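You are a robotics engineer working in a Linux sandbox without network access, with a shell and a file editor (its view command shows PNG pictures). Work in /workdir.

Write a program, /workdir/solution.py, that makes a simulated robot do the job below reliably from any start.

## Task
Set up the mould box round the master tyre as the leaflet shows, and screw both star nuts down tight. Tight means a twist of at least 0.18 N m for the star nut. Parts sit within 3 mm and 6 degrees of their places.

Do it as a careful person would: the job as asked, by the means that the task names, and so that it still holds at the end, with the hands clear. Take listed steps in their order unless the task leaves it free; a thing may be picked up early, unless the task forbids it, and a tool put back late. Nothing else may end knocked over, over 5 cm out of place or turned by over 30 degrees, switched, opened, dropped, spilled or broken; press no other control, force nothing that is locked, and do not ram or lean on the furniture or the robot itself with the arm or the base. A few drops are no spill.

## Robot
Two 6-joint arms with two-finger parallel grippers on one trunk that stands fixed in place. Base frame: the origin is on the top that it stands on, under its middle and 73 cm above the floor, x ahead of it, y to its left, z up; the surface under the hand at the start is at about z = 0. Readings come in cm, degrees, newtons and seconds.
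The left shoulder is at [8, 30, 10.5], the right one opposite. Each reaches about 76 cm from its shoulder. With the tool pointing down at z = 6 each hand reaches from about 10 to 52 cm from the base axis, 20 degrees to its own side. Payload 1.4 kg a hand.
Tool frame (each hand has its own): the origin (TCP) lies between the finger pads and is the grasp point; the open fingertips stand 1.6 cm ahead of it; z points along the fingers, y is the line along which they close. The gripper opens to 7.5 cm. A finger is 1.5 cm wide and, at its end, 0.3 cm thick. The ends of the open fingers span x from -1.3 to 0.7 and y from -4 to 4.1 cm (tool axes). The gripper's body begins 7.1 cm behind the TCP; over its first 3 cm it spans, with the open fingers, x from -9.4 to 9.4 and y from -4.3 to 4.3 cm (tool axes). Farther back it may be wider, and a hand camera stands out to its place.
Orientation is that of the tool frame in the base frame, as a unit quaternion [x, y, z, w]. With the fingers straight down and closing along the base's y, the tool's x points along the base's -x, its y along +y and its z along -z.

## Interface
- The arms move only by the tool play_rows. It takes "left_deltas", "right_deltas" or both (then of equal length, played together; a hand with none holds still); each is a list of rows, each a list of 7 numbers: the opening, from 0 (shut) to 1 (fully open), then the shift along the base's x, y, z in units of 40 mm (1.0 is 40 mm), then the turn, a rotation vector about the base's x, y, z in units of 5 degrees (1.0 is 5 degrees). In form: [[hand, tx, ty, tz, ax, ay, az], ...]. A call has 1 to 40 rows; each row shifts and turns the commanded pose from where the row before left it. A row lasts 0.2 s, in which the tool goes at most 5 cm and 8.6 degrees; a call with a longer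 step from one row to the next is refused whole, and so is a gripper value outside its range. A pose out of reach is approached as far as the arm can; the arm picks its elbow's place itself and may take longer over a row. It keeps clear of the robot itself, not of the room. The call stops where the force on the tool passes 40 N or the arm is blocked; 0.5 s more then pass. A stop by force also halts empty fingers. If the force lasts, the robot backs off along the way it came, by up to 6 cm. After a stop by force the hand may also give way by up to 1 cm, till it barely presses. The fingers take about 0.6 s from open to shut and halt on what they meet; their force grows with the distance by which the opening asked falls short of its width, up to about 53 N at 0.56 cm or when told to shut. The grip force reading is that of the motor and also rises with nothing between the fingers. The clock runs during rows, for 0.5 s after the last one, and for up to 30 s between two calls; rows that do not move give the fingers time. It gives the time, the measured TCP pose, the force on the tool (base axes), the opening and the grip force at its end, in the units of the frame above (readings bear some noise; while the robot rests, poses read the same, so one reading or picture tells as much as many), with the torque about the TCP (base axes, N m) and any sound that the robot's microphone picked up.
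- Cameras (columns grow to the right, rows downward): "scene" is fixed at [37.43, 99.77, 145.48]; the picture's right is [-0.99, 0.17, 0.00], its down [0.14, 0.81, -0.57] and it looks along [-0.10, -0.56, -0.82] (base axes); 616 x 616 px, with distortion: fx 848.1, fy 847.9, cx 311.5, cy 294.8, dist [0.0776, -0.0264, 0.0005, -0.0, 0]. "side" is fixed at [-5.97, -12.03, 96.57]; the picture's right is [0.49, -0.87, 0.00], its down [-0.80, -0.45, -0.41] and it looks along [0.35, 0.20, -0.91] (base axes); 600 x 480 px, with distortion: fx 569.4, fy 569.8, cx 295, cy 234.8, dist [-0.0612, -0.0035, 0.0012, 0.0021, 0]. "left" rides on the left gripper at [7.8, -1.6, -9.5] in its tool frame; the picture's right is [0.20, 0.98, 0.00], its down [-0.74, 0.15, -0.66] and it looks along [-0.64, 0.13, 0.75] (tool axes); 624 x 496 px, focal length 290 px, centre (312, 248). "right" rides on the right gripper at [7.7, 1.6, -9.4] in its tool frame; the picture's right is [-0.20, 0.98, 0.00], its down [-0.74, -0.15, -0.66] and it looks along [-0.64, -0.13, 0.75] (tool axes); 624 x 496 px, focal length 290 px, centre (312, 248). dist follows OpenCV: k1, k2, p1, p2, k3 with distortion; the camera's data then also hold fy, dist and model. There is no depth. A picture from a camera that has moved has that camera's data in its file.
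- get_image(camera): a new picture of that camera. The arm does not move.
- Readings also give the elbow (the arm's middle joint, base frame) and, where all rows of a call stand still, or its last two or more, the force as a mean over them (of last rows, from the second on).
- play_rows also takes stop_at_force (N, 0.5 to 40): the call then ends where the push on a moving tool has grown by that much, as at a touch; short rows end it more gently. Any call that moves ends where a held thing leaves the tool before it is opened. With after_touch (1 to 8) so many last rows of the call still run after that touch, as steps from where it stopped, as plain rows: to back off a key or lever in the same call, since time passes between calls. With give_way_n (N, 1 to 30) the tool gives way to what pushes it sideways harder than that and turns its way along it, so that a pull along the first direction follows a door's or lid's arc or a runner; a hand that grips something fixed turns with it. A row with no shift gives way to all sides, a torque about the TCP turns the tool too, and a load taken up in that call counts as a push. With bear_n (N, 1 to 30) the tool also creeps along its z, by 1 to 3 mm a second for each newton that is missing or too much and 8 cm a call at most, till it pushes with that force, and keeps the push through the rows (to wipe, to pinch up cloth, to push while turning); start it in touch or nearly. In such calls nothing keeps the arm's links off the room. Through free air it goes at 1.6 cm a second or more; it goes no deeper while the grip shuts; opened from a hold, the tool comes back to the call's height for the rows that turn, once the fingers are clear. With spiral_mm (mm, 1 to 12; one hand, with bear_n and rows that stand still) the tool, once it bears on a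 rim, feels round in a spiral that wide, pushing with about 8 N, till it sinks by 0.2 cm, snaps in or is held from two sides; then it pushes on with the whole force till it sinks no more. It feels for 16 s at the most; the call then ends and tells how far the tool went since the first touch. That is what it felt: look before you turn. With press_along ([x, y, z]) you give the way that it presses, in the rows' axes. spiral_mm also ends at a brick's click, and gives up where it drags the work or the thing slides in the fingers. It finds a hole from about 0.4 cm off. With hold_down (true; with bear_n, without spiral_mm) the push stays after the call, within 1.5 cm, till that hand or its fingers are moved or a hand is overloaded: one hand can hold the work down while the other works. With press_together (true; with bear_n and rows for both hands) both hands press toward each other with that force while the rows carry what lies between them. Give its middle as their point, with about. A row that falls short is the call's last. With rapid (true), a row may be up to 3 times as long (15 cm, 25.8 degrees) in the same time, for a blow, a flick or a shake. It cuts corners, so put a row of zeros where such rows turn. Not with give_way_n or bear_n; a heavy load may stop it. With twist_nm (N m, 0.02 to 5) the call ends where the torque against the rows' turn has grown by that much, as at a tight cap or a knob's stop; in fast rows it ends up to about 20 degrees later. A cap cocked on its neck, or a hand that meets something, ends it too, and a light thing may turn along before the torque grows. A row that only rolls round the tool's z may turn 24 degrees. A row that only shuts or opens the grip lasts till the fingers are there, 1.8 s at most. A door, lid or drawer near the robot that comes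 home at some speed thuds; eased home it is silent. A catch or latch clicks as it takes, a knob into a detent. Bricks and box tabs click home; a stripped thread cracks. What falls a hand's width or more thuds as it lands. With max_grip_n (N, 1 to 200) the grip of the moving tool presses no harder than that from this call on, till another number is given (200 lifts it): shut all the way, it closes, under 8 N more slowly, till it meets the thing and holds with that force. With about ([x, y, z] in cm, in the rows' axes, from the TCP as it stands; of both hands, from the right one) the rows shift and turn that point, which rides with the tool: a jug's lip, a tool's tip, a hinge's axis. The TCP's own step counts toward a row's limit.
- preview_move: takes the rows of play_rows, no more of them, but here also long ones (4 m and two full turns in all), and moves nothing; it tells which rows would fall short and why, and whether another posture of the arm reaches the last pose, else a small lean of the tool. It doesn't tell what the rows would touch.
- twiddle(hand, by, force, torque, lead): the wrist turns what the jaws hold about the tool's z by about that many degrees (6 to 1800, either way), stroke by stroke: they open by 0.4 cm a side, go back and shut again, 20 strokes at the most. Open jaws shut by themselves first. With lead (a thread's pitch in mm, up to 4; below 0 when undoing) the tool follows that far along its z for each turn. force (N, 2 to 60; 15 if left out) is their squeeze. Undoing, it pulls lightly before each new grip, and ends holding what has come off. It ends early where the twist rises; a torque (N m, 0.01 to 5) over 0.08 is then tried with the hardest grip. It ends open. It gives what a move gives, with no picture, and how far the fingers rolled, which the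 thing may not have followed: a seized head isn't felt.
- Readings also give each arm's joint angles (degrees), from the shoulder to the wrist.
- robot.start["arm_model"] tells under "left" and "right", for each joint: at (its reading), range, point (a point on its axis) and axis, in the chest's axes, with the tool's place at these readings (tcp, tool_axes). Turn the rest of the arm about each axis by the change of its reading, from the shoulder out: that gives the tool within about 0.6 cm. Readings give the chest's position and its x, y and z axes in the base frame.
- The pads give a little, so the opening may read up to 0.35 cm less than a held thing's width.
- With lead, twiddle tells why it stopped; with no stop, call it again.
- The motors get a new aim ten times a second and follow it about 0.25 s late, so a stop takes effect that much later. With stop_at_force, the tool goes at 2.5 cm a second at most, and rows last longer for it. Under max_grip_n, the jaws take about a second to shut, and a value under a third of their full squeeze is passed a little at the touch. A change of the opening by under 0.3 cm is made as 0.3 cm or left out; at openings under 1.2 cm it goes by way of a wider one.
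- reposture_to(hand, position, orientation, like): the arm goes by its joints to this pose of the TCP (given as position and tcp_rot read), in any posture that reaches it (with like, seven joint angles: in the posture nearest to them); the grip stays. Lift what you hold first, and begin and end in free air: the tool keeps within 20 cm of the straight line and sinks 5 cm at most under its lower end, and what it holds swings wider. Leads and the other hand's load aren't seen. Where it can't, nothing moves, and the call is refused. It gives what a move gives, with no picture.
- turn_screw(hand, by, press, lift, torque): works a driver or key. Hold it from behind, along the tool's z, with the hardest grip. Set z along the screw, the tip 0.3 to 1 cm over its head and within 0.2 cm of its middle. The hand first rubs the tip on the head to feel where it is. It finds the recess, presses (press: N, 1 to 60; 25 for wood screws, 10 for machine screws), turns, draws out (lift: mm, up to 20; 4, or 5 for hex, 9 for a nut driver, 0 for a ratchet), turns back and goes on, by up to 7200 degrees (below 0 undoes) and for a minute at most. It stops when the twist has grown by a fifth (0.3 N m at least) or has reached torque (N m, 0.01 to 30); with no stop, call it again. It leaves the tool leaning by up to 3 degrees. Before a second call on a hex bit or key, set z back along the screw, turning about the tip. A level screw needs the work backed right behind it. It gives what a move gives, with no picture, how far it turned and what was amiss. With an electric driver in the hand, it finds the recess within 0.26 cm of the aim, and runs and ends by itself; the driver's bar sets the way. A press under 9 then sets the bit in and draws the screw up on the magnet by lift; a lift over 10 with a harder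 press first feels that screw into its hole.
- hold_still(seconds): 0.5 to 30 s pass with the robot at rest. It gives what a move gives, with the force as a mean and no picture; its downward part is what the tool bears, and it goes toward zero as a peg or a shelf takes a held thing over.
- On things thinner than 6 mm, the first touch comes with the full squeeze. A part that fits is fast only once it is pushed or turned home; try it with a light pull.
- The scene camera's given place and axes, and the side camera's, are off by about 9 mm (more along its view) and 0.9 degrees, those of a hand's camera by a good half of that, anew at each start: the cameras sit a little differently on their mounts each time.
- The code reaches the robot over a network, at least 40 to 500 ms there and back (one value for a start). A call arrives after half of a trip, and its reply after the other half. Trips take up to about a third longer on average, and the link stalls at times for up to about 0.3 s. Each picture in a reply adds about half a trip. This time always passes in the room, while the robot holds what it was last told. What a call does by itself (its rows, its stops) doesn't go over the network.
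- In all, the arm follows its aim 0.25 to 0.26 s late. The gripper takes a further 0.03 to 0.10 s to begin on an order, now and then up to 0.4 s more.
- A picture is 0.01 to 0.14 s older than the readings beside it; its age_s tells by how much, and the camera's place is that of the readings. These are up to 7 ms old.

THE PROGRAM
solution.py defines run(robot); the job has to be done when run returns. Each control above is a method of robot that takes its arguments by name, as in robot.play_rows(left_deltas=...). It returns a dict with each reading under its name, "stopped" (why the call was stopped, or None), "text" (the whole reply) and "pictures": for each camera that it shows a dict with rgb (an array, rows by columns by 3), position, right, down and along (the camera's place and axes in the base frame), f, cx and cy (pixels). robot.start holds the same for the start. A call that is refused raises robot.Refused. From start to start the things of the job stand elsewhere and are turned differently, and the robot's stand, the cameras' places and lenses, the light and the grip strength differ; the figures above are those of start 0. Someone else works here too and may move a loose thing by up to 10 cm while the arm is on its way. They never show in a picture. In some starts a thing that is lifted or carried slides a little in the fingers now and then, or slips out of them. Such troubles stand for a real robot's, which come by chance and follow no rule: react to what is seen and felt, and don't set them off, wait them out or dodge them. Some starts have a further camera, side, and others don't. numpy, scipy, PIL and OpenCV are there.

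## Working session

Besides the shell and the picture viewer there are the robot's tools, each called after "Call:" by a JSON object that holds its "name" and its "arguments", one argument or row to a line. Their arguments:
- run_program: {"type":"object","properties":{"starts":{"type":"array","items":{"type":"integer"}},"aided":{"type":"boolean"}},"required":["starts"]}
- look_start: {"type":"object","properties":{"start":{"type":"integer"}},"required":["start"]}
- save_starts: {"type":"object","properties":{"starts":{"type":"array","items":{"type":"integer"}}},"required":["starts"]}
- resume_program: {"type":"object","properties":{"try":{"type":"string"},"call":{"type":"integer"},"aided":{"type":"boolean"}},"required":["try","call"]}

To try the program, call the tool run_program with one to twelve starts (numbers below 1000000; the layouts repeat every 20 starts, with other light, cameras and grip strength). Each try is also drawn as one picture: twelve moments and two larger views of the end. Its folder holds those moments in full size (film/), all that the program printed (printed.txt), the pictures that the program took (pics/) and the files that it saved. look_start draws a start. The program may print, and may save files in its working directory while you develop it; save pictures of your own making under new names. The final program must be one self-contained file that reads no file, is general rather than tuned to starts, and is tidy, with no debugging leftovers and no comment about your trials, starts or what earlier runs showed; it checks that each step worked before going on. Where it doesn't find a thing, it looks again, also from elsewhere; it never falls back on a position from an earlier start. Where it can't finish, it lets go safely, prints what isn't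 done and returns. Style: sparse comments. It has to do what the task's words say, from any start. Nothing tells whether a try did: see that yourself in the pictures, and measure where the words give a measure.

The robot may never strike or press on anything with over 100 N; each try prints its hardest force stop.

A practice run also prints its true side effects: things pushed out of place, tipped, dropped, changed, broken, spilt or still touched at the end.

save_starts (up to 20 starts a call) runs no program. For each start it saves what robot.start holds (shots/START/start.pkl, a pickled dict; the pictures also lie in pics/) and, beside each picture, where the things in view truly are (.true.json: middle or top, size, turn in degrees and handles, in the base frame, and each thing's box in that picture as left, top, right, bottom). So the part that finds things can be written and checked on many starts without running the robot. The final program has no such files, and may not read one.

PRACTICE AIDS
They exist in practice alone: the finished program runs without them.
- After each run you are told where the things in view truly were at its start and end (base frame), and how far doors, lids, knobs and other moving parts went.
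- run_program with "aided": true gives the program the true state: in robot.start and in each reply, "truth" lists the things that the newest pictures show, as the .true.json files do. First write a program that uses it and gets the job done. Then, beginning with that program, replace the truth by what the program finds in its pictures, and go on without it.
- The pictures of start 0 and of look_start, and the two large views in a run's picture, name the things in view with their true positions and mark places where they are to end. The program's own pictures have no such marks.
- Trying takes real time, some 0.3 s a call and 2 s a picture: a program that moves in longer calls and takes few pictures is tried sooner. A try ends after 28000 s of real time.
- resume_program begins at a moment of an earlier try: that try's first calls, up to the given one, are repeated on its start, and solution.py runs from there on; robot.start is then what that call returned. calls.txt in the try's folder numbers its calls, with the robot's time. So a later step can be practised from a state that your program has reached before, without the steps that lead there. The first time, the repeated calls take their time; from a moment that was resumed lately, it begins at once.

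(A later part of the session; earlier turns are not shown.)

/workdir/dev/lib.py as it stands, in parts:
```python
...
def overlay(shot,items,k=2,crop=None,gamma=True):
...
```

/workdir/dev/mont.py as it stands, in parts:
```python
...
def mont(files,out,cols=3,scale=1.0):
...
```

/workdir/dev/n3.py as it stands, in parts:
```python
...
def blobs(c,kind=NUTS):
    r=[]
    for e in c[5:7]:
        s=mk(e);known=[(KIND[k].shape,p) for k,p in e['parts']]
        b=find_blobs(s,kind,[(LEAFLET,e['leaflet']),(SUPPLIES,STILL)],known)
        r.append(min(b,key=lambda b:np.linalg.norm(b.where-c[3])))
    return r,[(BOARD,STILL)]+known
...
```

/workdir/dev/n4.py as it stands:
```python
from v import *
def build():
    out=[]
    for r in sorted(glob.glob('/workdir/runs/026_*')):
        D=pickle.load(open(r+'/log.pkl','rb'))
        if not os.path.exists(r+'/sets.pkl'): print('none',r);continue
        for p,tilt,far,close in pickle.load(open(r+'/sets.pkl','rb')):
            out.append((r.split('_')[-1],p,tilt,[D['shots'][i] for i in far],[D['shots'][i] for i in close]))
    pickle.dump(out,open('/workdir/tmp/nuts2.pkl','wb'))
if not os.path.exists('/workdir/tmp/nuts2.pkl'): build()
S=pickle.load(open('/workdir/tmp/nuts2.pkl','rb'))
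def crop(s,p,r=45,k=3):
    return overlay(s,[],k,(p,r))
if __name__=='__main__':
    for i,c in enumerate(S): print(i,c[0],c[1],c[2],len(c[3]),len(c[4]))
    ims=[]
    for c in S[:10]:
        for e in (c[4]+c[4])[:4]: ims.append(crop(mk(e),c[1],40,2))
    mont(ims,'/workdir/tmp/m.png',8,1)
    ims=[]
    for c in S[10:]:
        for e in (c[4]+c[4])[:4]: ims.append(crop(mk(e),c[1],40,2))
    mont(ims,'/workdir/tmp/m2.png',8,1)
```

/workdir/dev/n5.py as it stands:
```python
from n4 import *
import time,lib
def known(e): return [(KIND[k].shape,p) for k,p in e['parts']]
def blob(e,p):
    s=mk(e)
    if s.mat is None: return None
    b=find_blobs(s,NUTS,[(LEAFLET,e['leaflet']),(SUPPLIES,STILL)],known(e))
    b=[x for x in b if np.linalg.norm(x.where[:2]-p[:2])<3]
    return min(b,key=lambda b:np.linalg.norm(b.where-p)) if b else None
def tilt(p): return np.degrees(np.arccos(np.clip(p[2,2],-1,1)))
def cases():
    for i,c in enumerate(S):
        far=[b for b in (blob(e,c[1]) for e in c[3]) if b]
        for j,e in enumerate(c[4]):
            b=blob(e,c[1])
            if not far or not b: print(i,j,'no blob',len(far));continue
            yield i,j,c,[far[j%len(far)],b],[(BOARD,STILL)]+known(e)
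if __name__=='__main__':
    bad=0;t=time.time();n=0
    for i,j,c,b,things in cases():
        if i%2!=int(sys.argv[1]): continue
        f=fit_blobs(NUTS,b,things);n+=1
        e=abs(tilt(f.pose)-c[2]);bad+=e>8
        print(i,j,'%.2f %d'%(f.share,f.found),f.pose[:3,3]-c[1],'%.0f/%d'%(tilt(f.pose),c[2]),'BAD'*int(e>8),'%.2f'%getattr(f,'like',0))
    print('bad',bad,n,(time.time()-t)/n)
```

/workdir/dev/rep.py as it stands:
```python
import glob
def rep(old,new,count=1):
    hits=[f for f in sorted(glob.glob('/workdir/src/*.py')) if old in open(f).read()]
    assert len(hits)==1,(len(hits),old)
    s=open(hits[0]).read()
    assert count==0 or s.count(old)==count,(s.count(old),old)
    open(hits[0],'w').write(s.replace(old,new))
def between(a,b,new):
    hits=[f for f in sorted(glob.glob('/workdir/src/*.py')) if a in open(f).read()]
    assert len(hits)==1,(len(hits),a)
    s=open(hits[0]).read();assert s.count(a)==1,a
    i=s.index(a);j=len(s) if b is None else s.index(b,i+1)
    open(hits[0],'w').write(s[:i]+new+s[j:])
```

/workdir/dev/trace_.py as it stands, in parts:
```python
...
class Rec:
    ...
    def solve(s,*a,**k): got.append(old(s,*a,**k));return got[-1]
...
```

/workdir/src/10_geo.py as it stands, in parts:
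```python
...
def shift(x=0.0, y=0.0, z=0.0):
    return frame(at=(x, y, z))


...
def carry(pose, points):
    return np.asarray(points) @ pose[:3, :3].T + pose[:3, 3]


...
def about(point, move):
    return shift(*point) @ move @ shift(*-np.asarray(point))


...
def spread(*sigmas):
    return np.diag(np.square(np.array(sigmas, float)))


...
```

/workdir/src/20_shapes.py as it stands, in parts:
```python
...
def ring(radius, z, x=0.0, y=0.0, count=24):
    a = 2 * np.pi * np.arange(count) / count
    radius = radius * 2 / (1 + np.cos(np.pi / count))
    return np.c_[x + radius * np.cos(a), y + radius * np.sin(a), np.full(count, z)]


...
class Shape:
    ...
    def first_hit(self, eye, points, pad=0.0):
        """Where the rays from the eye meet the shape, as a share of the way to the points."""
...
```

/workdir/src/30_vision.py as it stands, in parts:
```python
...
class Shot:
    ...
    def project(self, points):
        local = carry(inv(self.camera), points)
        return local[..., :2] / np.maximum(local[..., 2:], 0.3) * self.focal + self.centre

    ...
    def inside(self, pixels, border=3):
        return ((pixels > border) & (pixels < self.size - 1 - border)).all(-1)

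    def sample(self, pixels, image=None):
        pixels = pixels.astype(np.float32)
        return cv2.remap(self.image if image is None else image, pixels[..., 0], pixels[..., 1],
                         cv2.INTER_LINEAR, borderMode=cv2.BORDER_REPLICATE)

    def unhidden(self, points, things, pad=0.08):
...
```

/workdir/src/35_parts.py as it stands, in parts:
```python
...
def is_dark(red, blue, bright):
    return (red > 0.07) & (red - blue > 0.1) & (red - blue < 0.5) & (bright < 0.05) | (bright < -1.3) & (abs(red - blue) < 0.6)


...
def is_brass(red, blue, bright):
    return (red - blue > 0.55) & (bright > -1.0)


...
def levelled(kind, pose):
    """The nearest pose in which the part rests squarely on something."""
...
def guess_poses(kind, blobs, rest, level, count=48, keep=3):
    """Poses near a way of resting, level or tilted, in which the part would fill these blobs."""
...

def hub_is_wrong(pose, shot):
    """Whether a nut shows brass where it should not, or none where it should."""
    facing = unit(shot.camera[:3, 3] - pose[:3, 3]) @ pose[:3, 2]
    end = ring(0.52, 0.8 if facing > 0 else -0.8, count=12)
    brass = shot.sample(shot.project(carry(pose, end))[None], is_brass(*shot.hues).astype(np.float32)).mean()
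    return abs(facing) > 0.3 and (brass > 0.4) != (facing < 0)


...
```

View /workdir/tmp/m.png

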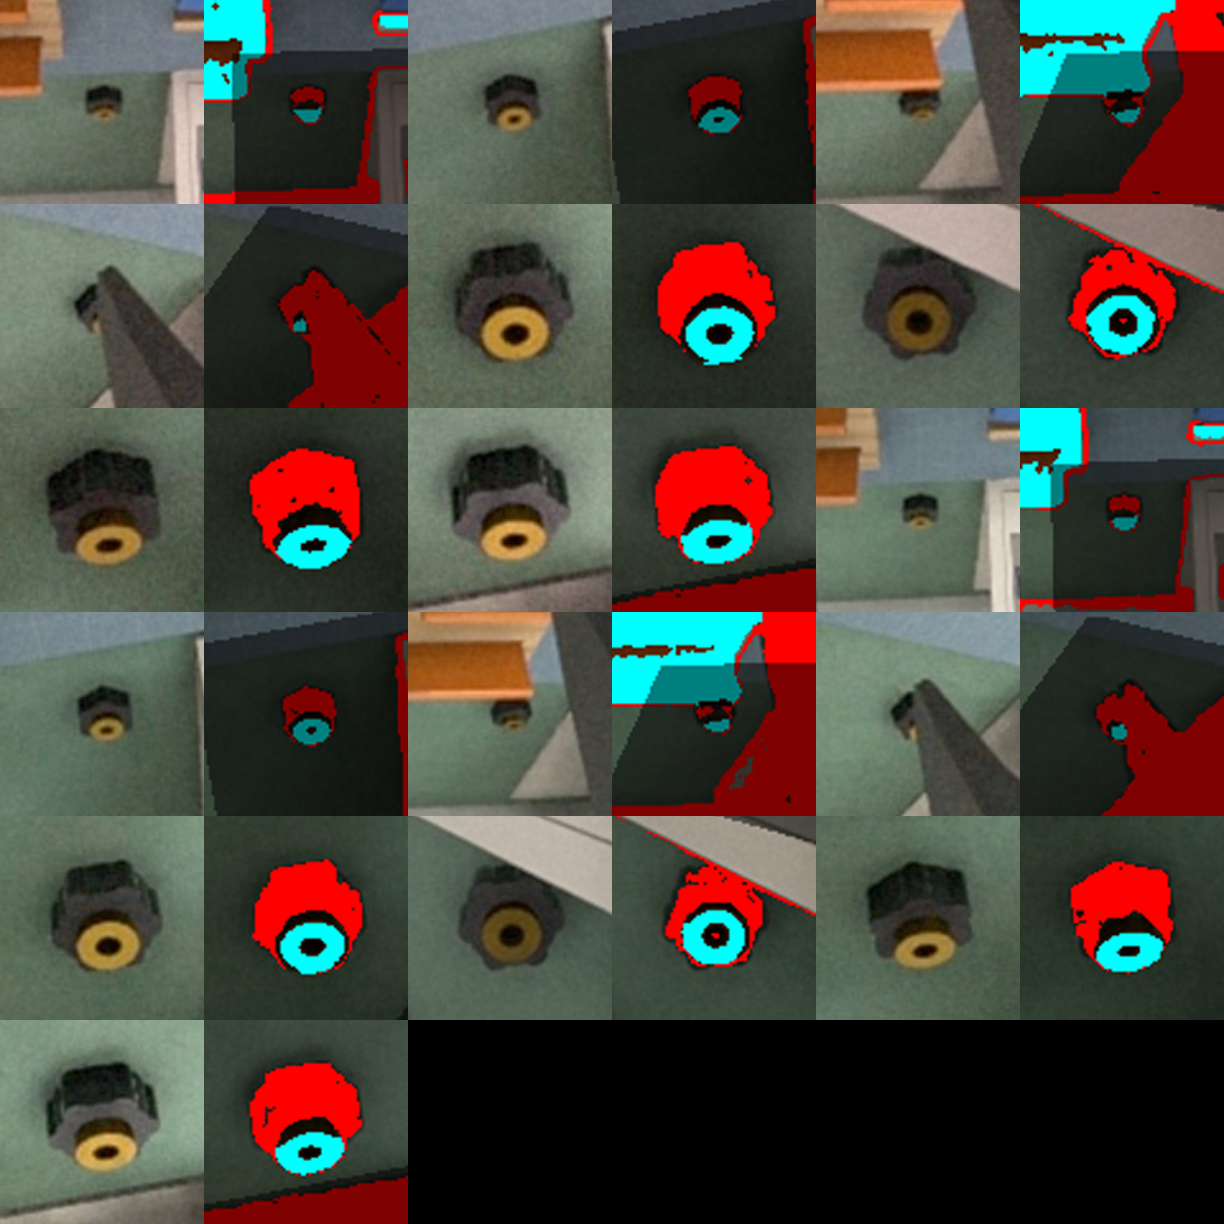

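```bash
cd /workdir/dev; cp -r ../src ../tmp/src_before_nut; cat > /tmp/e.py <<'EOF'
from rep import *
rep("    return (red - blue > 0.55) & (bright > -1.0)\n","    return (red - blue > 0.55) & (bright > -1.0) | (red - blue > 1.1)\n")
between('def hub_is_wrong',None,'''NUT_SKIN = np.vstack([ring(r, z, count=12) for r, z in ((0.52, 0.8), (0.95, 0.8), (1.15, 0.25), (0.95, -0.3), (0.71, -0.6), (0.52, -0.8))])


def likeness(fit):
    """How well the brass hub and the black bore in the picture suit a fitted nut, up to 1."""
    if fit.shape is not NUT:
        return 1.0
    shot, eye = fit.shots[0], carry(inv(fit.pose), fit.shots[0].camera[:3, 3])

    def colours(points):
        pixels = shot.project(carry(fit.pose, points))[None]
        return [shot.sample(pixels, hue)[0] for hue in shot.hues]

    seen = (NUT.first_hit(eye, NUT_SKIN) > 0.99) & shot.unhidden(carry(fit.pose, NUT_SKIN), [*fit.things, *shot.blockers])
    wrong = (seen & (is_brass(*colours(NUT_SKIN)) != (NUT_SKIN[:, 2] < -0.4))).sum() / (seen.sum() + 1)
    face, bore = (colours(ring(r, 0.8 * np.sign(eye[2]), count=12))[2].mean() for r in (0.52, 0.12))
    facing = (abs(eye[2]) - 0.8) / np.linalg.norm(eye)
    return np.exp(-3 * wrong) * (np.clip(0.5 + 0.5 * (face - bore), 0.5, 1) if facing > 0.2 else 0.8)


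def fit_blobs(kind, blobs, things):
    """The best fit of the part's edges among the poses that would fill the blobs."""
    shots, spin = [blob.shot for blob in blobs[::-1]], 20 / kind.shape.radius

    def tried(pose, level, shots, count):
        pose = levelled(kind, pose) if level else pose
        doubt = (0.25, 0.25, 0.1, 0.5, 0.5, 1.3 * spin) if level else (0.3, 0.3, 0.3, 7, 7, spin)
        fit = Fit(kind.shape, pose, shift(*pose[:3, 3]), spread(*doubt), shots, things).solve(count)
        return fit.found * (0.3 + fit.share) * likeness(fit) * (1.1 if level else 1), fit

    fits = [tried(pose, level, shots, 300) for level in (True, False) for rest in kind.rests
            for pose in guess_poses(kind, blobs, rest, level)]
    if kind is NUTS:
        # The knob has the same outline from both ends.
        leaders = [fit.pose @ flip for _, fit in sorted(fits, key=lambda entry: -entry[0])[:4]
                   for flip in (STILL, about((0, 0, 0.25), DOWN))]
        fits = [tried(pose, level, shots[:1], 1200) for pose in leaders for level in (True, False)]
    return max(fits, key=lambda entry: entry[0])[1]
''')
EOF
PYTHONPATH=. python /tmp/e.py; sed -i "s/getattr(f,'like',0)/likeness(f)/" n5.py
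sed -i "s/^def known(e)/for _c in S:\n    for _e in _c[3]: _e['leaflet']=_c[4][0]['leaflet']\ndef known(e)/" n5.py
export OMP_NUM_THREADS=1; (python n5.py 0 > ../tmp/o0.txt & python n5.py 1 > ../tmp/o1.txt; wait); paste ../tmp/o0.txt ../tmp/o1.txt | cut -c1-150
```

```text
0 0 0.83 85 [ 0.05  0.01 -0.03] 0/0  1.00	1 0 0.67 90 [ 0.1  -0.02 -0.12] 2/0  1.00
0 1 0.83 89 [ 0.06 -0.   -0.04] 0/0  1.00	1 1 0.82 93 [ 0.03 -0.01 -0.02] 0/0  1.00
0 2 0.83 84 [ 0.06 -0.   -0.04] 0/0  1.00	1 2 0.33 58 [ 0.07 -0.01 -0.02] 0/0  1.00
0 3 0.88 87 [ 0.05 -0.   -0.02] 0/0  1.00	1 3 0.43 57 [ 0.06 -0.01 -0.01] 0/0  1.00
2 0 0.87 96 [ 0.03  0.02 -0.03] 0/0  1.00	3 0 0.45 63 [ 0.   -0.06  0.02] 16/16  1.00
2 1 0.92 99 [ 0.02 -0.2  -0.02] 0/0  1.00	3 1 0.84 98 [ 0.29 -0.23  0.05] 16/16  0.70
2 2 0.87 98 [ 0.01  0.   -0.03] 0/0  1.00	3 2 0.91 94 [ 0.1  -0.11 -0.14] 15/16  1.00
2 3 0.80 100 [ 0.12  0.04 -0.08] 1/0  1.00	3 3 0.82 90 [ 0.18 -0.13 -0.14] 16/16  0.69
4 0 0.84 81 [-0.    0.01 -0.04] 0/0  1.00	4 1 no blob 1
4 1 no blob 1	5 0 0.90 104 [ 0.03 -0.   -0.03] 0/0  1.00
4 2 0.89 98 [ 0.03  0.   -0.03] 0/0  1.00	5 1 0.90 99 [ 0.05  0.03 -0.04] 0/0  1.00
4 3 0.88 96 [ 0.04 -0.2  -0.02] 0/0  1.00	5 2 0.86 96 [ 0.    0.04 -0.05] 0/0  1.00
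6 0 no blob 0	5 3 0.87 101 [ 0.    0.01 -0.02] 0/0  1.00
6 1 no blob 0	6 0 no blob 0
6 2 no blob 0	6 1 no blob 0
6 3 no blob 0	6 2 no blob 0
8 0 0.60 74 [ 0.04 -0.01 -0.01] 0/0  1.00	6 3 no blob 0
8 1 0.91 95 [ 0.04 -0.01  0.02] 0/0  1.00	7 0 0.76 86 [ 0.02  0.02 -0.01] 0/0  1.00
8 2 0.89 95 [ 0.   -0.   -0.06] 0/0  1.00	7 1 0.91 99 [ 0.03  0.   -0.  ] 0/0  1.00
8 3 0.87 94 [ 0.06 -0.01 -0.04] 0/0  1.00	7 2 0.96 103 [ 0.02 -0.01 -0.01] 0/0  1.00
10 0 0.80 102 [ 0.04 -0.02  0.  ] 90/90  1.00	7 3 0.90 94 [ 0.05 -0.01 -0.02] 0/0  1.00
10 1 0.93 101 [ 0.16 -0.33  0.03] 90/90  0.27	9 0 0.91 94 [ 0.3  -0.06 -0.14] 16/16  0.68
10 2 0.93 119 [-0.11 -0.26  0.03] 90/90  0.68	9 1 0.43 63 [0.01 0.01 0.05] 16/16  1.00
10 3 0.79 96 [ 0.08 -0.    0.  ] 90/90  1.00	9 2 0.82 95 [ 0.09 -0.07 -0.2 ] 17/16  1.00
12 0 0.92 85 [0.03 0.   0.01] 0/0  1.00	9 3 0.82 89 [ 0.03 -0.04 -0.1 ] 17/16  1.00
12 1 0.92 81 [ 0.03  0.01 -0.01] 0/0  1.00	11 0 0.83 93 [-0.02 -0.07  0.  ] 0/0  1.00
12 2 0.89 77 [0.03 0.   0.01] 0/0  1.00	11 1 0.91 101 [-0.15 -0.28  0.04] 0/0  1.00
12 3 0.92 79 [0.01 0.01 0.02] 0/0  1.00	11 2 0.81 95 [-0.01 -0.05  0.03] 0/0  1.00
14 0 0.92 96 [0.01 0.02 0.01] 0/0  1.00	11 3 0.57 72 [-0.02 -0.06  0.01] 0/0  1.00
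14 1 0.95 106 [0.01 0.03 0.01] 0/0  1.00	13 0 0.41 45 [-0.99 -0.03  0.9 ] 0/0  1.00
14 2 0.92 101 [ 0.04  0.   -0.  ] 0/0  1.00	13 1 0.90 99 [ 0.02 -0.02 -0.  ] 0/0  1.00
14 3 0.86 93 [0.02 0.02 0.02] 0/0  1.00	13 2 0.51 72 [ 0.04 -0.01  0.  ] 0/0  1.00
16 0 no blob 0	13 3 0.37 74 [ 0.02 -0.   -0.01] 0/0  1.00
16 1 no blob 0	15 0 0.91 94 [ 0.04 -0.04 -0.06] 17/16  1.00
16 2 no blob 0	15 1 0.85 95 [ 0.09 -0.07 -0.05] 16/16  0.94
16 3 no blob 0	15 2 0.62 79 [-0.   -0.05  0.04] 17/16  1.00
18 0 0.77 97 [0.07 0.01 0.  ] 90/90  1.00	15 3 0.61 77 [ 0.   -0.11  0.08] 17/16  1.00
18 1 0.92 72 [ 0.09 -0.02  0.02] 90/90  0.73	16 0 no blob 0
18 2 0.88 110 [ 0.08 -0.34 -0.  ] 90/90  0.64	16 1 no blob 0
18 3 0.91 118 [ 0.07 -0.02 -0.02] 90/90  0.63	16 2 no blob 0
bad 0 31 2.457366097357965	16 3 no blob 0
	17 0 0.84 102 [ 0.02  0.03 -0.02] 0/0  1.00
	17 1 0.95 99 [ 0.03  0.01 -0.02] 0/0  1.00
	17 2 0.93 102 [ 0.02 -0.01 -0.03] 0/0  1.00
	17 3 0.92 92 [ 0.05 -0.02 -0.02] 0/0  1.00
	19 0 0.89 98 [ 0.01 -0.05  0.03] 0/0  1.00
	19 1 0.66 81 [-0.   -0.05  0.  ] 0/0  1.00
	19 2 0.61 79 [-0.04 -0.06  0.03] 0/0  1.00
	19 3 0.95 104 [ 0.01 -0.06 -0.01] 0/0  1.00
	bad 0 40 2.498243373632431
```

```bash
cd /workdir/dev; cat > n8.py <<'EOF'
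from n5 import *
ims=[]
want=[(10,1),(10,2),(18,1),(18,2),(18,3),(13,0),(1,2),(13,3),(3,0),(9,1)]
for i,j,c,b,things in cases():
    if (i,j) in want:
        f=fit_blobs(NUTS,b,things);s=b[1].shot
        im=overlay(s,[(NUT,f.pose)],4)
        for p in s.project(carry(f.pose,ring(.71,-.8))): cv2.circle(im,tuple(((p+.5)*4).astype(int)),2,(255,0,255),-1)
        q=(s.project(c[1])*4).astype(int);ims.append(im[q[1]-150:q[1]+150,q[0]-150:q[0]+150].copy());cv2.putText(ims[-1],f'{i}.{j}',(5,20),0,.7,(255,255,255))
        print(i,j,f.pose[:3,2])
s=mk(S[4][4][1]);m=s.rgb.copy();m[is_dark(*s.hues)]=(255,0,0);s.rgb=m;ims.append(overlay(s,[],2,(S[4][1],75),False))
print(S[6][4][0]['leaflet'],S[16][4][0]['leaflet'])
mont(ims,'/workdir/tmp/m.png',4,1)
EOF
python n8.py; grep -h leaflet ../runs/026_*/log.txt
```

```text
1 2 [-0. -0.  1.]
3 0 [0.27 0.01 0.96]
4 1 no blob 1
6 0 no blob 0
6 1 no blob 0
6 2 no blob 0
6 3 no blob 0
9 1 [0.27 0.01 0.96]
10 1 [-0.08 -1.    0.  ]
10 2 [-0.09 -1.    0.  ]
13 0 [ 0. -0.  1.]
13 3 [ 0. -0.  1.]
16 0 no blob 0
16 1 no blob 0
16 2 no blob 0
16 3 no blob 0
18 1 [-0.08 -1.   -0.  ]
18 2 [-0.08 -1.    0.  ]
18 3 [-0.09 -1.    0.  ]
[[ 1.   -0.   -0.   17.08]
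 [ 0.    1.    0.    1.42]
 [ 0.   -0.    1.    0.09]
 [ 0.    0.    0.    1.  ]] [[ 1.   -0.01 -0.01 17.08]
 [ 0.01  1.    0.    1.38]
 [ 0.01 -0.    1.    0.1 ]
 [ 0.    0.    0.    1.  ]]
  28   46s  find_leaflet: (16.98 1.69 0.07) yaw-0 tilt0.5 n=1 TRUE? 
  28   47s  find_leaflet: (17.47 0.35 0.09) yaw1 tilt0.4 n=1 TRUE? 
  28   46s  find_leaflet: (16.92 0.24 0.04) yaw-1 tilt0.2 n=1 TRUE (26.00 0.00 13.30) yaw-90 tilt0 
  28   48s  find_leaflet: (17.08 1.42 0.09) yaw0 tilt0.2 n=1 TRUE? 
  28   49s  find_leaflet: (17.27 0.11 0.06) yaw-1 tilt0.0 n=1 TRUE (26.50 -0.20 13.30) yaw-91 tilt0 
  28   47s  find_leaflet: (17.44 0.35 0.07) yaw1 tilt0.1 n=1 TRUE? 
  28   60s  find_leaflet: (16.98 1.80 0.10) yaw-0 tilt0.2 n=1 TRUE? 
  28   47s  find_leaflet: (17.48 0.32 0.12) yaw1 tilt0.6 n=1 TRUE? 
  28   45s  find_leaflet: (17.08 1.38 0.10) yaw0 tilt0.5 n=1 TRUE? 
  28   48s  find_leaflet: (17.38 0.28 0.08) yaw1 tilt0.2 n=1 TRUE? 
```

View /workdir/tmp/m.png

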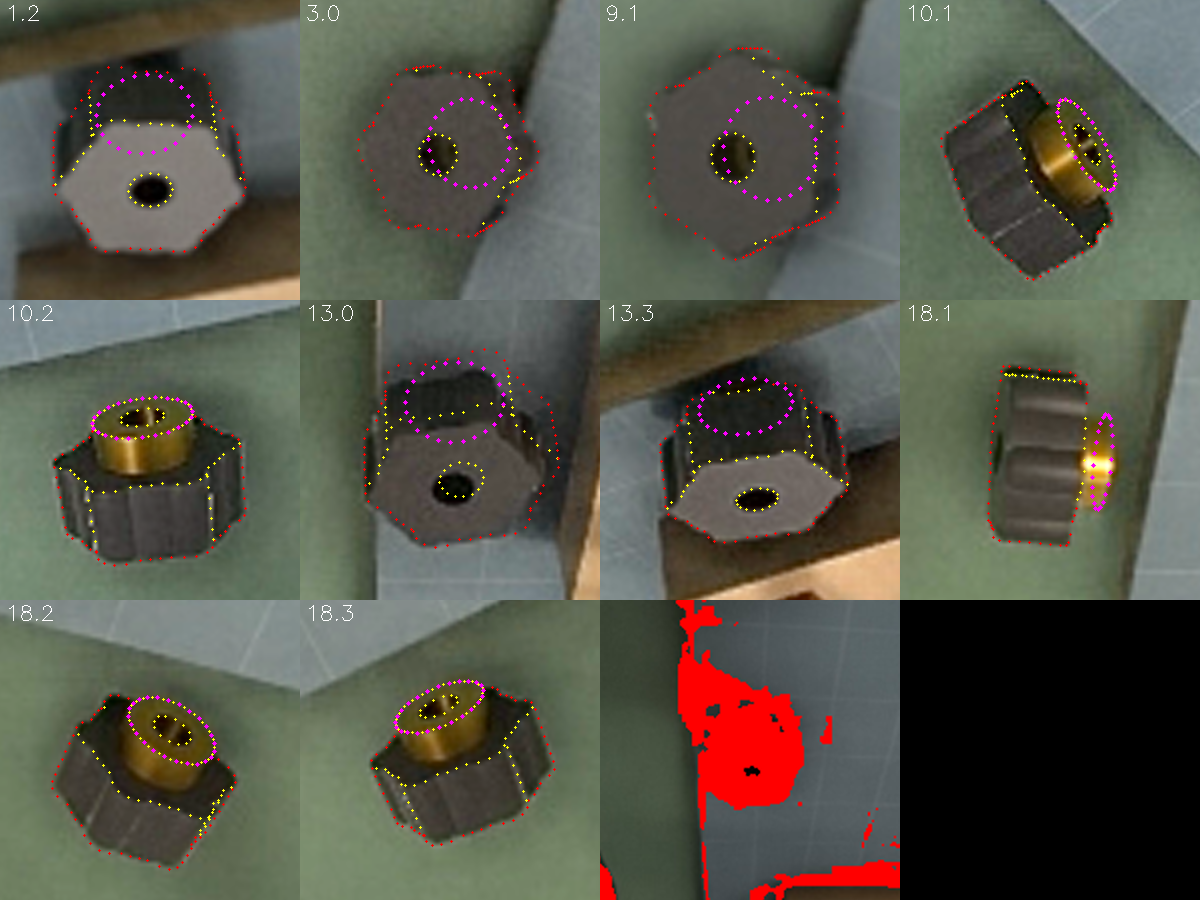

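```bash
cd /workdir/dev; cat > n9.py <<'EOF'
from n5 import *
def stat(name,s,pts):
    px=s.project(pts);px=px[s.inside(px)]
    if len(px)<3: return
    h=np.array([s.sample(px[None],x)[0] for x in s.hues]);print(name,'red',np.percentile(h[0],[10,50,90]),'r-b',np.percentile(h[0]-h[1],[10,50,90]),'br',np.percentile(h[2],[10,50,90]))
for i in (6,16):
    c=S[i]
    for e in c[3][:2]+c[4]:
        s=mk(e);stat('hub',s,ring(.52,1.6,*c[1][:2]))
for i in (0,2,4,6,8,10,12,14,16,18):
    for e in S[i][3][2:3]+S[i][4][:1]:
        s=mk(e);eye=s.camera[:3,3]
        pts=np.array([(x,-38.02,.45) for x in np.arange(-15,15,.5)]+[(16.02,y,.45) for y in np.arange(-37,0,.5)]+[(-16.02,y,.45) for y in np.arange(-37,0,.5)])
        pts=pts[s.unhidden(pts,[(GROUND,STILL),(BOARD,STILL)]+known(e)+s.blockers,0.001)];stat('edge',s,pts)
        pts=np.array([(x,y,1.8) for x in np.arange(1,11,.5) for y in(-34.83,-26.17)]+[(x,y,1.8) for x in(.5,11.1) for y in np.arange(-34,-27,.5)])
        pts=pts[s.unhidden(pts,[(GROUND,STILL),(BOARD,STILL)]+known(e)+s.blockers,0.001)];stat('rack',s,pts)
EOF
python n9.py | sort -s -k1,1 | cut -c1-120
```

```text
edge red [-0.02  0.04  0.25] r-b [0.13 0.2  0.62] br [-0.76 -0.58 -0.39]
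edge red [0.04 0.12 0.19] r-b [0.18 0.31 0.43] br [-0.66 -0.4  -0.3 ]
edge red [0.   0.04 0.2 ] r-b [0.12 0.18 0.62] br [-0.99 -0.35 -0.22]
edge red [0.24 0.27 0.3 ] r-b [0.61 0.67 0.73] br [-0.75 -0.66 -0.59]
edge red [-0.01  0.04  0.1 ] r-b [0.13 0.2  0.29] br [-0.78 -0.63 -0.5 ]
edge red [0.04 0.09 0.18] r-b [0.22 0.3  0.54] br [-0.92 -0.57 -0.37]
edge red [0.17 0.22 0.26] r-b [0.31 0.56 0.65] br [-1.22 -0.91 -0.81]
edge red [-0.02  0.02  0.2 ] r-b [0.12 0.17 0.66] br [-1.24 -0.43 -0.3 ]
edge red [0.22 0.26 0.3 ] r-b [0.74 0.78 0.91] br [-1.53 -1.07 -0.9 ]
edge red [0.05 0.12 0.2 ] r-b [0.25 0.38 0.62] br [-0.97 -0.56 -0.4 ]
edge red [-0.02  0.05  0.27] r-b [0.14 0.25 0.7 ] br [-0.81 -0.58 -0.37]
edge red [0.02 0.11 0.19] r-b [0.21 0.36 0.51] br [-0.71 -0.39 -0.25]
edge red [0.   0.07 0.27] r-b [0.19 0.26 0.69] br [-0.72 -0.54 -0.27]
edge red [-0.    0.03  0.24] r-b [0.13 0.17 0.74] br [-1.2  -0.31 -0.2 ]
edge red [0.23 0.26 0.29] r-b [0.73 0.79 0.94] br [-1.44 -0.99 -0.85]
hub red [0.22 0.25 0.4 ] r-b [0.7  0.83 1.16] br [-0.68 -0.39 -0.3 ]
hub red [0.34 0.39 0.41] r-b [1.09 1.21 1.3 ] br [-0.51 -0.45 -0.39]
hub red [0.38 0.41 0.43] r-b [1.5  1.63 1.69] br [-0.52 -0.48 -0.43]
hub red [0.41 0.45 0.47] r-b [1.64 1.8  1.99] br [-0.89 -0.8  -0.72]
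hub red [0.36 0.4  0.41] r-b [1.26 1.38 1.58] br [-0.35 -0.32 -0.29]
hub red [0.39 0.42 0.44] r-b [1.17 1.34 1.43] br [-0.36 -0.32 -0.26]
hub red [0.22 0.25 0.36] r-b [0.71 0.8  1.09] br [-0.62 -0.35 -0.27]
hub red [0.38 0.4  0.43] r-b [1.1  1.21 1.34] br [-0.54 -0.43 -0.39]
hub red [0.41 0.43 0.45] r-b [1.46 1.52 1.64] br [-0.5  -0.47 -0.44]
hub red [0.41 0.44 0.47] r-b [1.56 1.72 1.82] br [-0.83 -0.78 -0.72]
hub red [0.37 0.4  0.42] r-b [1.18 1.33 1.4 ] br [-0.35 -0.31 -0.28]
hub red [0.36 0.4  0.43] r-b [1.17 1.27 1.39] br [-0.38 -0.31 -0.26]
rack red [0.28 0.35 0.38] r-b [0.6  0.82 0.89] br [-0.69 -0.59 -0.5 ]
rack red [0.29 0.32 0.38] r-b [0.6  0.71 0.86] br [-0.76 -0.62 -0.48]
rack red [0.34 0.36 0.37] r-b [0.74 0.77 0.81] br [-0.79 -0.76 -0.72]
rack red [0.31 0.35 0.38] r-b [0.75 0.81 0.86] br [-1.01 -0.9  -0.45]
rack red [0.32 0.34 0.38] r-b [0.66 0.78 0.85] br [-0.75 -0.61 -0.5 ]
rack red [0.29 0.36 0.39] r-b [0.66 0.72 0.88] br [-0.74 -0.58 -0.45]
rack red [0.26 0.3  0.36] r-b [0.63 0.72 0.82] br [-1.17 -0.87 -0.55]
rack red [0.29 0.33 0.35] r-b [0.63 0.75 0.8 ] br [-1.18 -0.97 -0.81]
rack red [0.32 0.35 0.36] r-b [0.76 0.82 0.86] br [-1.04 -0.47 -0.39]
rack red [0.3  0.32 0.34] r-b [0.75 0.8  0.84] br [-1.   -0.91 -0.81]
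rack red [0.29 0.35 0.37] r-b [0.72 0.81 0.86] br [-1.31 -0.95 -0.54]
rack red [0.28 0.31 0.38] r-b [0.59 0.65 0.89] br [-0.78 -0.67 -0.47]
rack red [0.32 0.35 0.38] r-b [0.76 0.8  0.86] br [-0.73 -0.71 -0.68]
rack red [0.27 0.33 0.37] r-b [0.61 0.7  0.89] br [-0.75 -0.61 -0.41]
rack red [0.3  0.36 0.37] r-b [0.71 0.82 0.86] br [-1.07 -0.91 -0.33]
rack red [0.28 0.3  0.33] r-b [0.7  0.73 0.82] br [-0.95 -0.85 -0.74]
```

```bash
cd /workdir/dev; cat steps.py; ls ../runs | tr '\n' ' '; echo; grep -h "check_hold" ../runs/025_start{5,7,13}/log.txt | grep -E "tilt" | awk '{print $1,$2,$4,$5,$6,$7,$8}' | tail -60 | cut -c1-70 | paste - - 
```

```text
import sys,re,glob
for f in sorted(glob.glob(f'/workdir/runs/{sys.argv[1]}*/log.txt')):
    seqs=[]
    for l in open(f):
        w=l.split()
        if 'plan_strokes' in l: seqs.append([])
        if l.startswith('step'): seqs[-1].append((w[1],w[2],int(100*float(w[6])),l[l.index('['):l.index(']')+1]))
    print(f.split('/')[-2])
    for s in seqs:
        if s: print('  ',s[0][0],' '.join('%s:%d'%x[1:3] for x in s[:-7:max(1,len(s)//7)]+s[-7:]),s[-1][3])
002_start6 003_start0 005_start25 005_start3 006_start25 007_start25 007_start26 007_start37 008_start0 009_start0 010_start0 011_start0 012_start0 013_start0 014_start0 015_start0 016_start3 017_start3 018_start3 019_start3 020_start0 021_start0 022_start0 023_start1 023_start2 023_start4 024_start22 024_start24 024_start44 024_start9 025_start10 025_start11 025_start12 025_start13 025_start5 025_start6 025_start7 025_start8 026_start11 026_start14 026_start15 026_start17 026_start19 026_start26 026_start31 026_start34 026_start37 026_start6 
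138 248s #33,34 sh0.78 n462/sh0.79 n464 (-0.01	143 253s #35,36 sh0.79 n456/sh0.78 n454 (0.01
173 300s #41 sh0.70 n86/sh0.78 n100 (-0.05	177 310s #42,43 sh0.73 n268/sh0.73 n269 (-0.10
181 314s #44,45 sh0.75 n272/sh0.75 n272 (-0.01	198 332s #46,47 sh0.71 n175/sh0.68 n174 (0.08
227 374s #50 sh0.50 n59/sh0.63 n67 LOOSE(0.53	231 386s #51,52 sh0.34 n100/sh0.93 n271 LOOSE(-0.58
236 396s #53,54 sh0.85 n247/sh0.85 n249 (0.05	239 399s #55,56 sh0.79 n239/sh0.79 n238 (-0.03
258 419s #57,58 sh0.73 n131/sh0.82 n142 (-0.02	308 496s #66 sh0.87 n156/sh0.88 n159 (-0.08
310 503s #67 sh0.88 n152/sh0.88 n153 (0.02	313 507s #68 sh0.86 n146/sh0.86 n146 (0.00
326 522s #69 sh0.85 n147/sh0.85 n147 (0.01	329 526s #70 sh0.85 n148/sh0.85 n147 (-0.00
370 592s #77 sh0.64 n28/sh0.88 n31 LOOSE(-0.31	372 598s #78 sh0.88 n31/sh0.88 n31 (-0.00
374 600s #79 sh0.88 n31/sh0.87 n30 (-0.00	383 610s #80 sh0.88 n31/sh0.88 n31 (0.00
388 615s #81 sh0.88 n31/sh0.89 n34 (-0.01	422 670s #86 sh0.67 n62/sh0.74 n66 (0.05
424 675s #87 sh0.73 n63/sh0.73 n64 (0.00	428 680s #88 sh0.71 n62/sh0.71 n63 (0.00
76 147s #24 sh0.76 n94/sh0.76 n94 (-0.01	78 154s #25 sh0.81 n101/sh0.79 n100 (-0.00
80 156s #26 sh0.81 n103/sh0.81 n103 (0.00	117 206s #31 sh0.83 n237/sh0.83 n236 (0.01
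121 222s #32,33 sh0.81 n562/sh0.81 n562 (-0.02	125 225s #34,35 sh0.76 n489/sh0.76 n489 (-0.01
153 267s #38 sh0.74 n210/sh0.75 n210 (0.02	157 282s #39,40 sh0.79 n546/sh0.79 n546 (-0.01
161 286s #41,42 sh0.80 n548/sh0.80 n549 (0.00	194 338s #47 sh0.48 n61/sh0.73 n91 LOOSE(0.30
198 352s #48,49 sh0.56 n175/sh0.91 n302 LOOSE(-0.37	203 362s #50,51 sh0.85 n277/sh0.83 n277 (0.00
207 365s #52,53 sh0.82 n278/sh0.86 n281 (0.01	225 382s #54,55 sh0.60 n166/sh0.58 n163 (0.00
240 405s #56,57 sh0.86 n278/sh0.88 n279 (-0.00	243 408s #58,59 sh0.70 n243/sh0.69 n242 (0.01
261 433s #60,61 sh0.87 n287/sh0.86 n283 (-0.01	264 436s #62,63 sh0.77 n258/sh0.79 n259 (-0.01
285 456s #64,65 sh0.70 n210/sh0.69 n210 (0.02	316 501s #68 sh0.57 n84/sh0.55 n81 (-0.04
320 512s #69,70 sh0.90 n325/sh0.89 n324 (-0.01	326 518s #71,72 sh0.85 n315/sh0.84 n315 (0.01
342 534s #73,74 sh0.73 n173/sh0.73 n173 (0.01	381 588s #79 sh0.85 n166/sh0.83 n166 (-0.10
383 596s #80 sh0.81 n168/sh0.84 n171 (-0.01	386 599s #81 sh0.81 n166/sh0.92 n167 (-0.00
400 615s #82 sh0.84 n167/sh0.94 n170 (0.01	404 619s #83 sh0.83 n166/sh0.91 n165 (0.00
418 635s #84 sh0.85 n169/sh0.94 n170 (0.00	420 637s #85 sh0.80 n162/sh0.88 n164 (0.00
457 687s #90 sh0.64 n57/sh0.67 n59 (-0.04	459 692s #91 sh0.67 n61/sh0.69 n63 (-0.01
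461 694s #92 sh0.64 n59/sh0.67 n61 (-0.01	490 729s #95 sh0.69 n57/sh0.82 n60 LOOSE(-0.08
492 734s #96 sh0.79 n55/sh0.82 n56 (-0.00	494 736s #97 sh0.82 n54/sh0.85 n55 (-0.00
```

```bash
cd /workdir/dev; python steps.py 025 | cut -c1-220; grep -h "^stroke" ../runs/025_start5/log.txt | cut -c1-60 | paste - - - | head -14
```

```text
025_start10
025_start11
025_start12
025_start13
   A 2039:4 2088:5 2138:6 2184:6 2235:5 2285:19 2334:46 2372:56 2375:57 2378:65 2381:67 2384:64 2387:62 2390:74 [10.0, 124.0, -91.0]
   B 2078:41 2091:51 2106:52 2120:55 2135:55 2150:65 2161:53 2165:64 2168:64 2171:61 2174:64 2176:48 2178:85 [-76.0, 118.0, -96.0]
   A 2389:9 2399:77 2415:60 2433:19 2447:25 2460:63 2477:22 2480:33 2483:25 2486:17 2490:19 2494:-15 2497:4 [-76.0, 118.0, -96.0]
025_start5
   A 2039:8 2088:8 2141:5 2196:4 2242:42 2293:88 2348:62 2384:60 2387:59 2390:60 2393:63 2396:57 2399:63 2402:57 [33.0, -115.0, -169.0]
025_start6
025_start7
   B 2039:4 2071:7 2103:5 2135:13 2162:14 2194:32 2225:52 2239:56 2242:56 2245:63 2248:61 2251:68 2254:65 2257:75 [55.0, 94.0, -90.0]
   A 2077:28 2091:32 2106:44 2121:40 2136:43 2151:43 2160:48 2163:43 2165:56 2169:52 2172:46 2174:60 2176:74 [53.0, 10.0, -91.0]
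   B 2257:1 2267:78 2281:72 2299:25 2315:16 2328:34 2345:-2 2348:15 2350:35 2352:43 2356:20 2359:28 2364:0 [52.0, 10.0, -92.0]
025_start8
stroke B 151 [0.56, 0.35, 0.11]	stroke B 274 [0.23, 0.31, 0.13]	stroke B 395 [-0.05, 0.01, 0.09]
stroke B 517 [-0.02, 0.06, 0.1]	stroke B 637 [0.2, 0.31, 0.06]	stroke B 758 [-0.23, -0.03, 0.07]
stroke B 879 [0.0, -0.04, 0.09]	stroke B 1000 [-0.09, 0.13, 0.07]	stroke B 1122 [0.04, 0.24, 0.12]
stroke B 1243 [0.03, 0.32, 0.11]	stroke B 1363 [-0.18, -0.18, 0.1]	stroke B 1484 [0.3, 0.25, 0.1]
stroke B 1606 [0.3, 0.39, 0.07]	stroke B 1699 [-0.03, 0.24, 0.07]	stroke A 199 [-0.07, -0.41, 0.1]
stroke A 398 [0.07, -0.01, 0.07]	stroke A 597 [-0.16, -0.31, 0.1]	stroke A 778 [-0.42, -0.36, 0.08]
stroke A 958 [-0.47, -0.34, 0.07]	stroke A 1140 [-0.11, 0.1, 0.1]	stroke A 1320 [-0.23, 0.04, 0.08]
stroke A 1500 [0.07, 0.29, 0.08]	stroke A 1681 [-0.39, -0.33, 0.1]	stroke A 1861 [-0.22, 0.03, 0.12]
stroke A 2041 [0.36, 0.24, 0.13]	stroke A 2222 [0.31, 0.72, 0.15]	stroke A 2402 [0.53, 0.21, 0.58]
```

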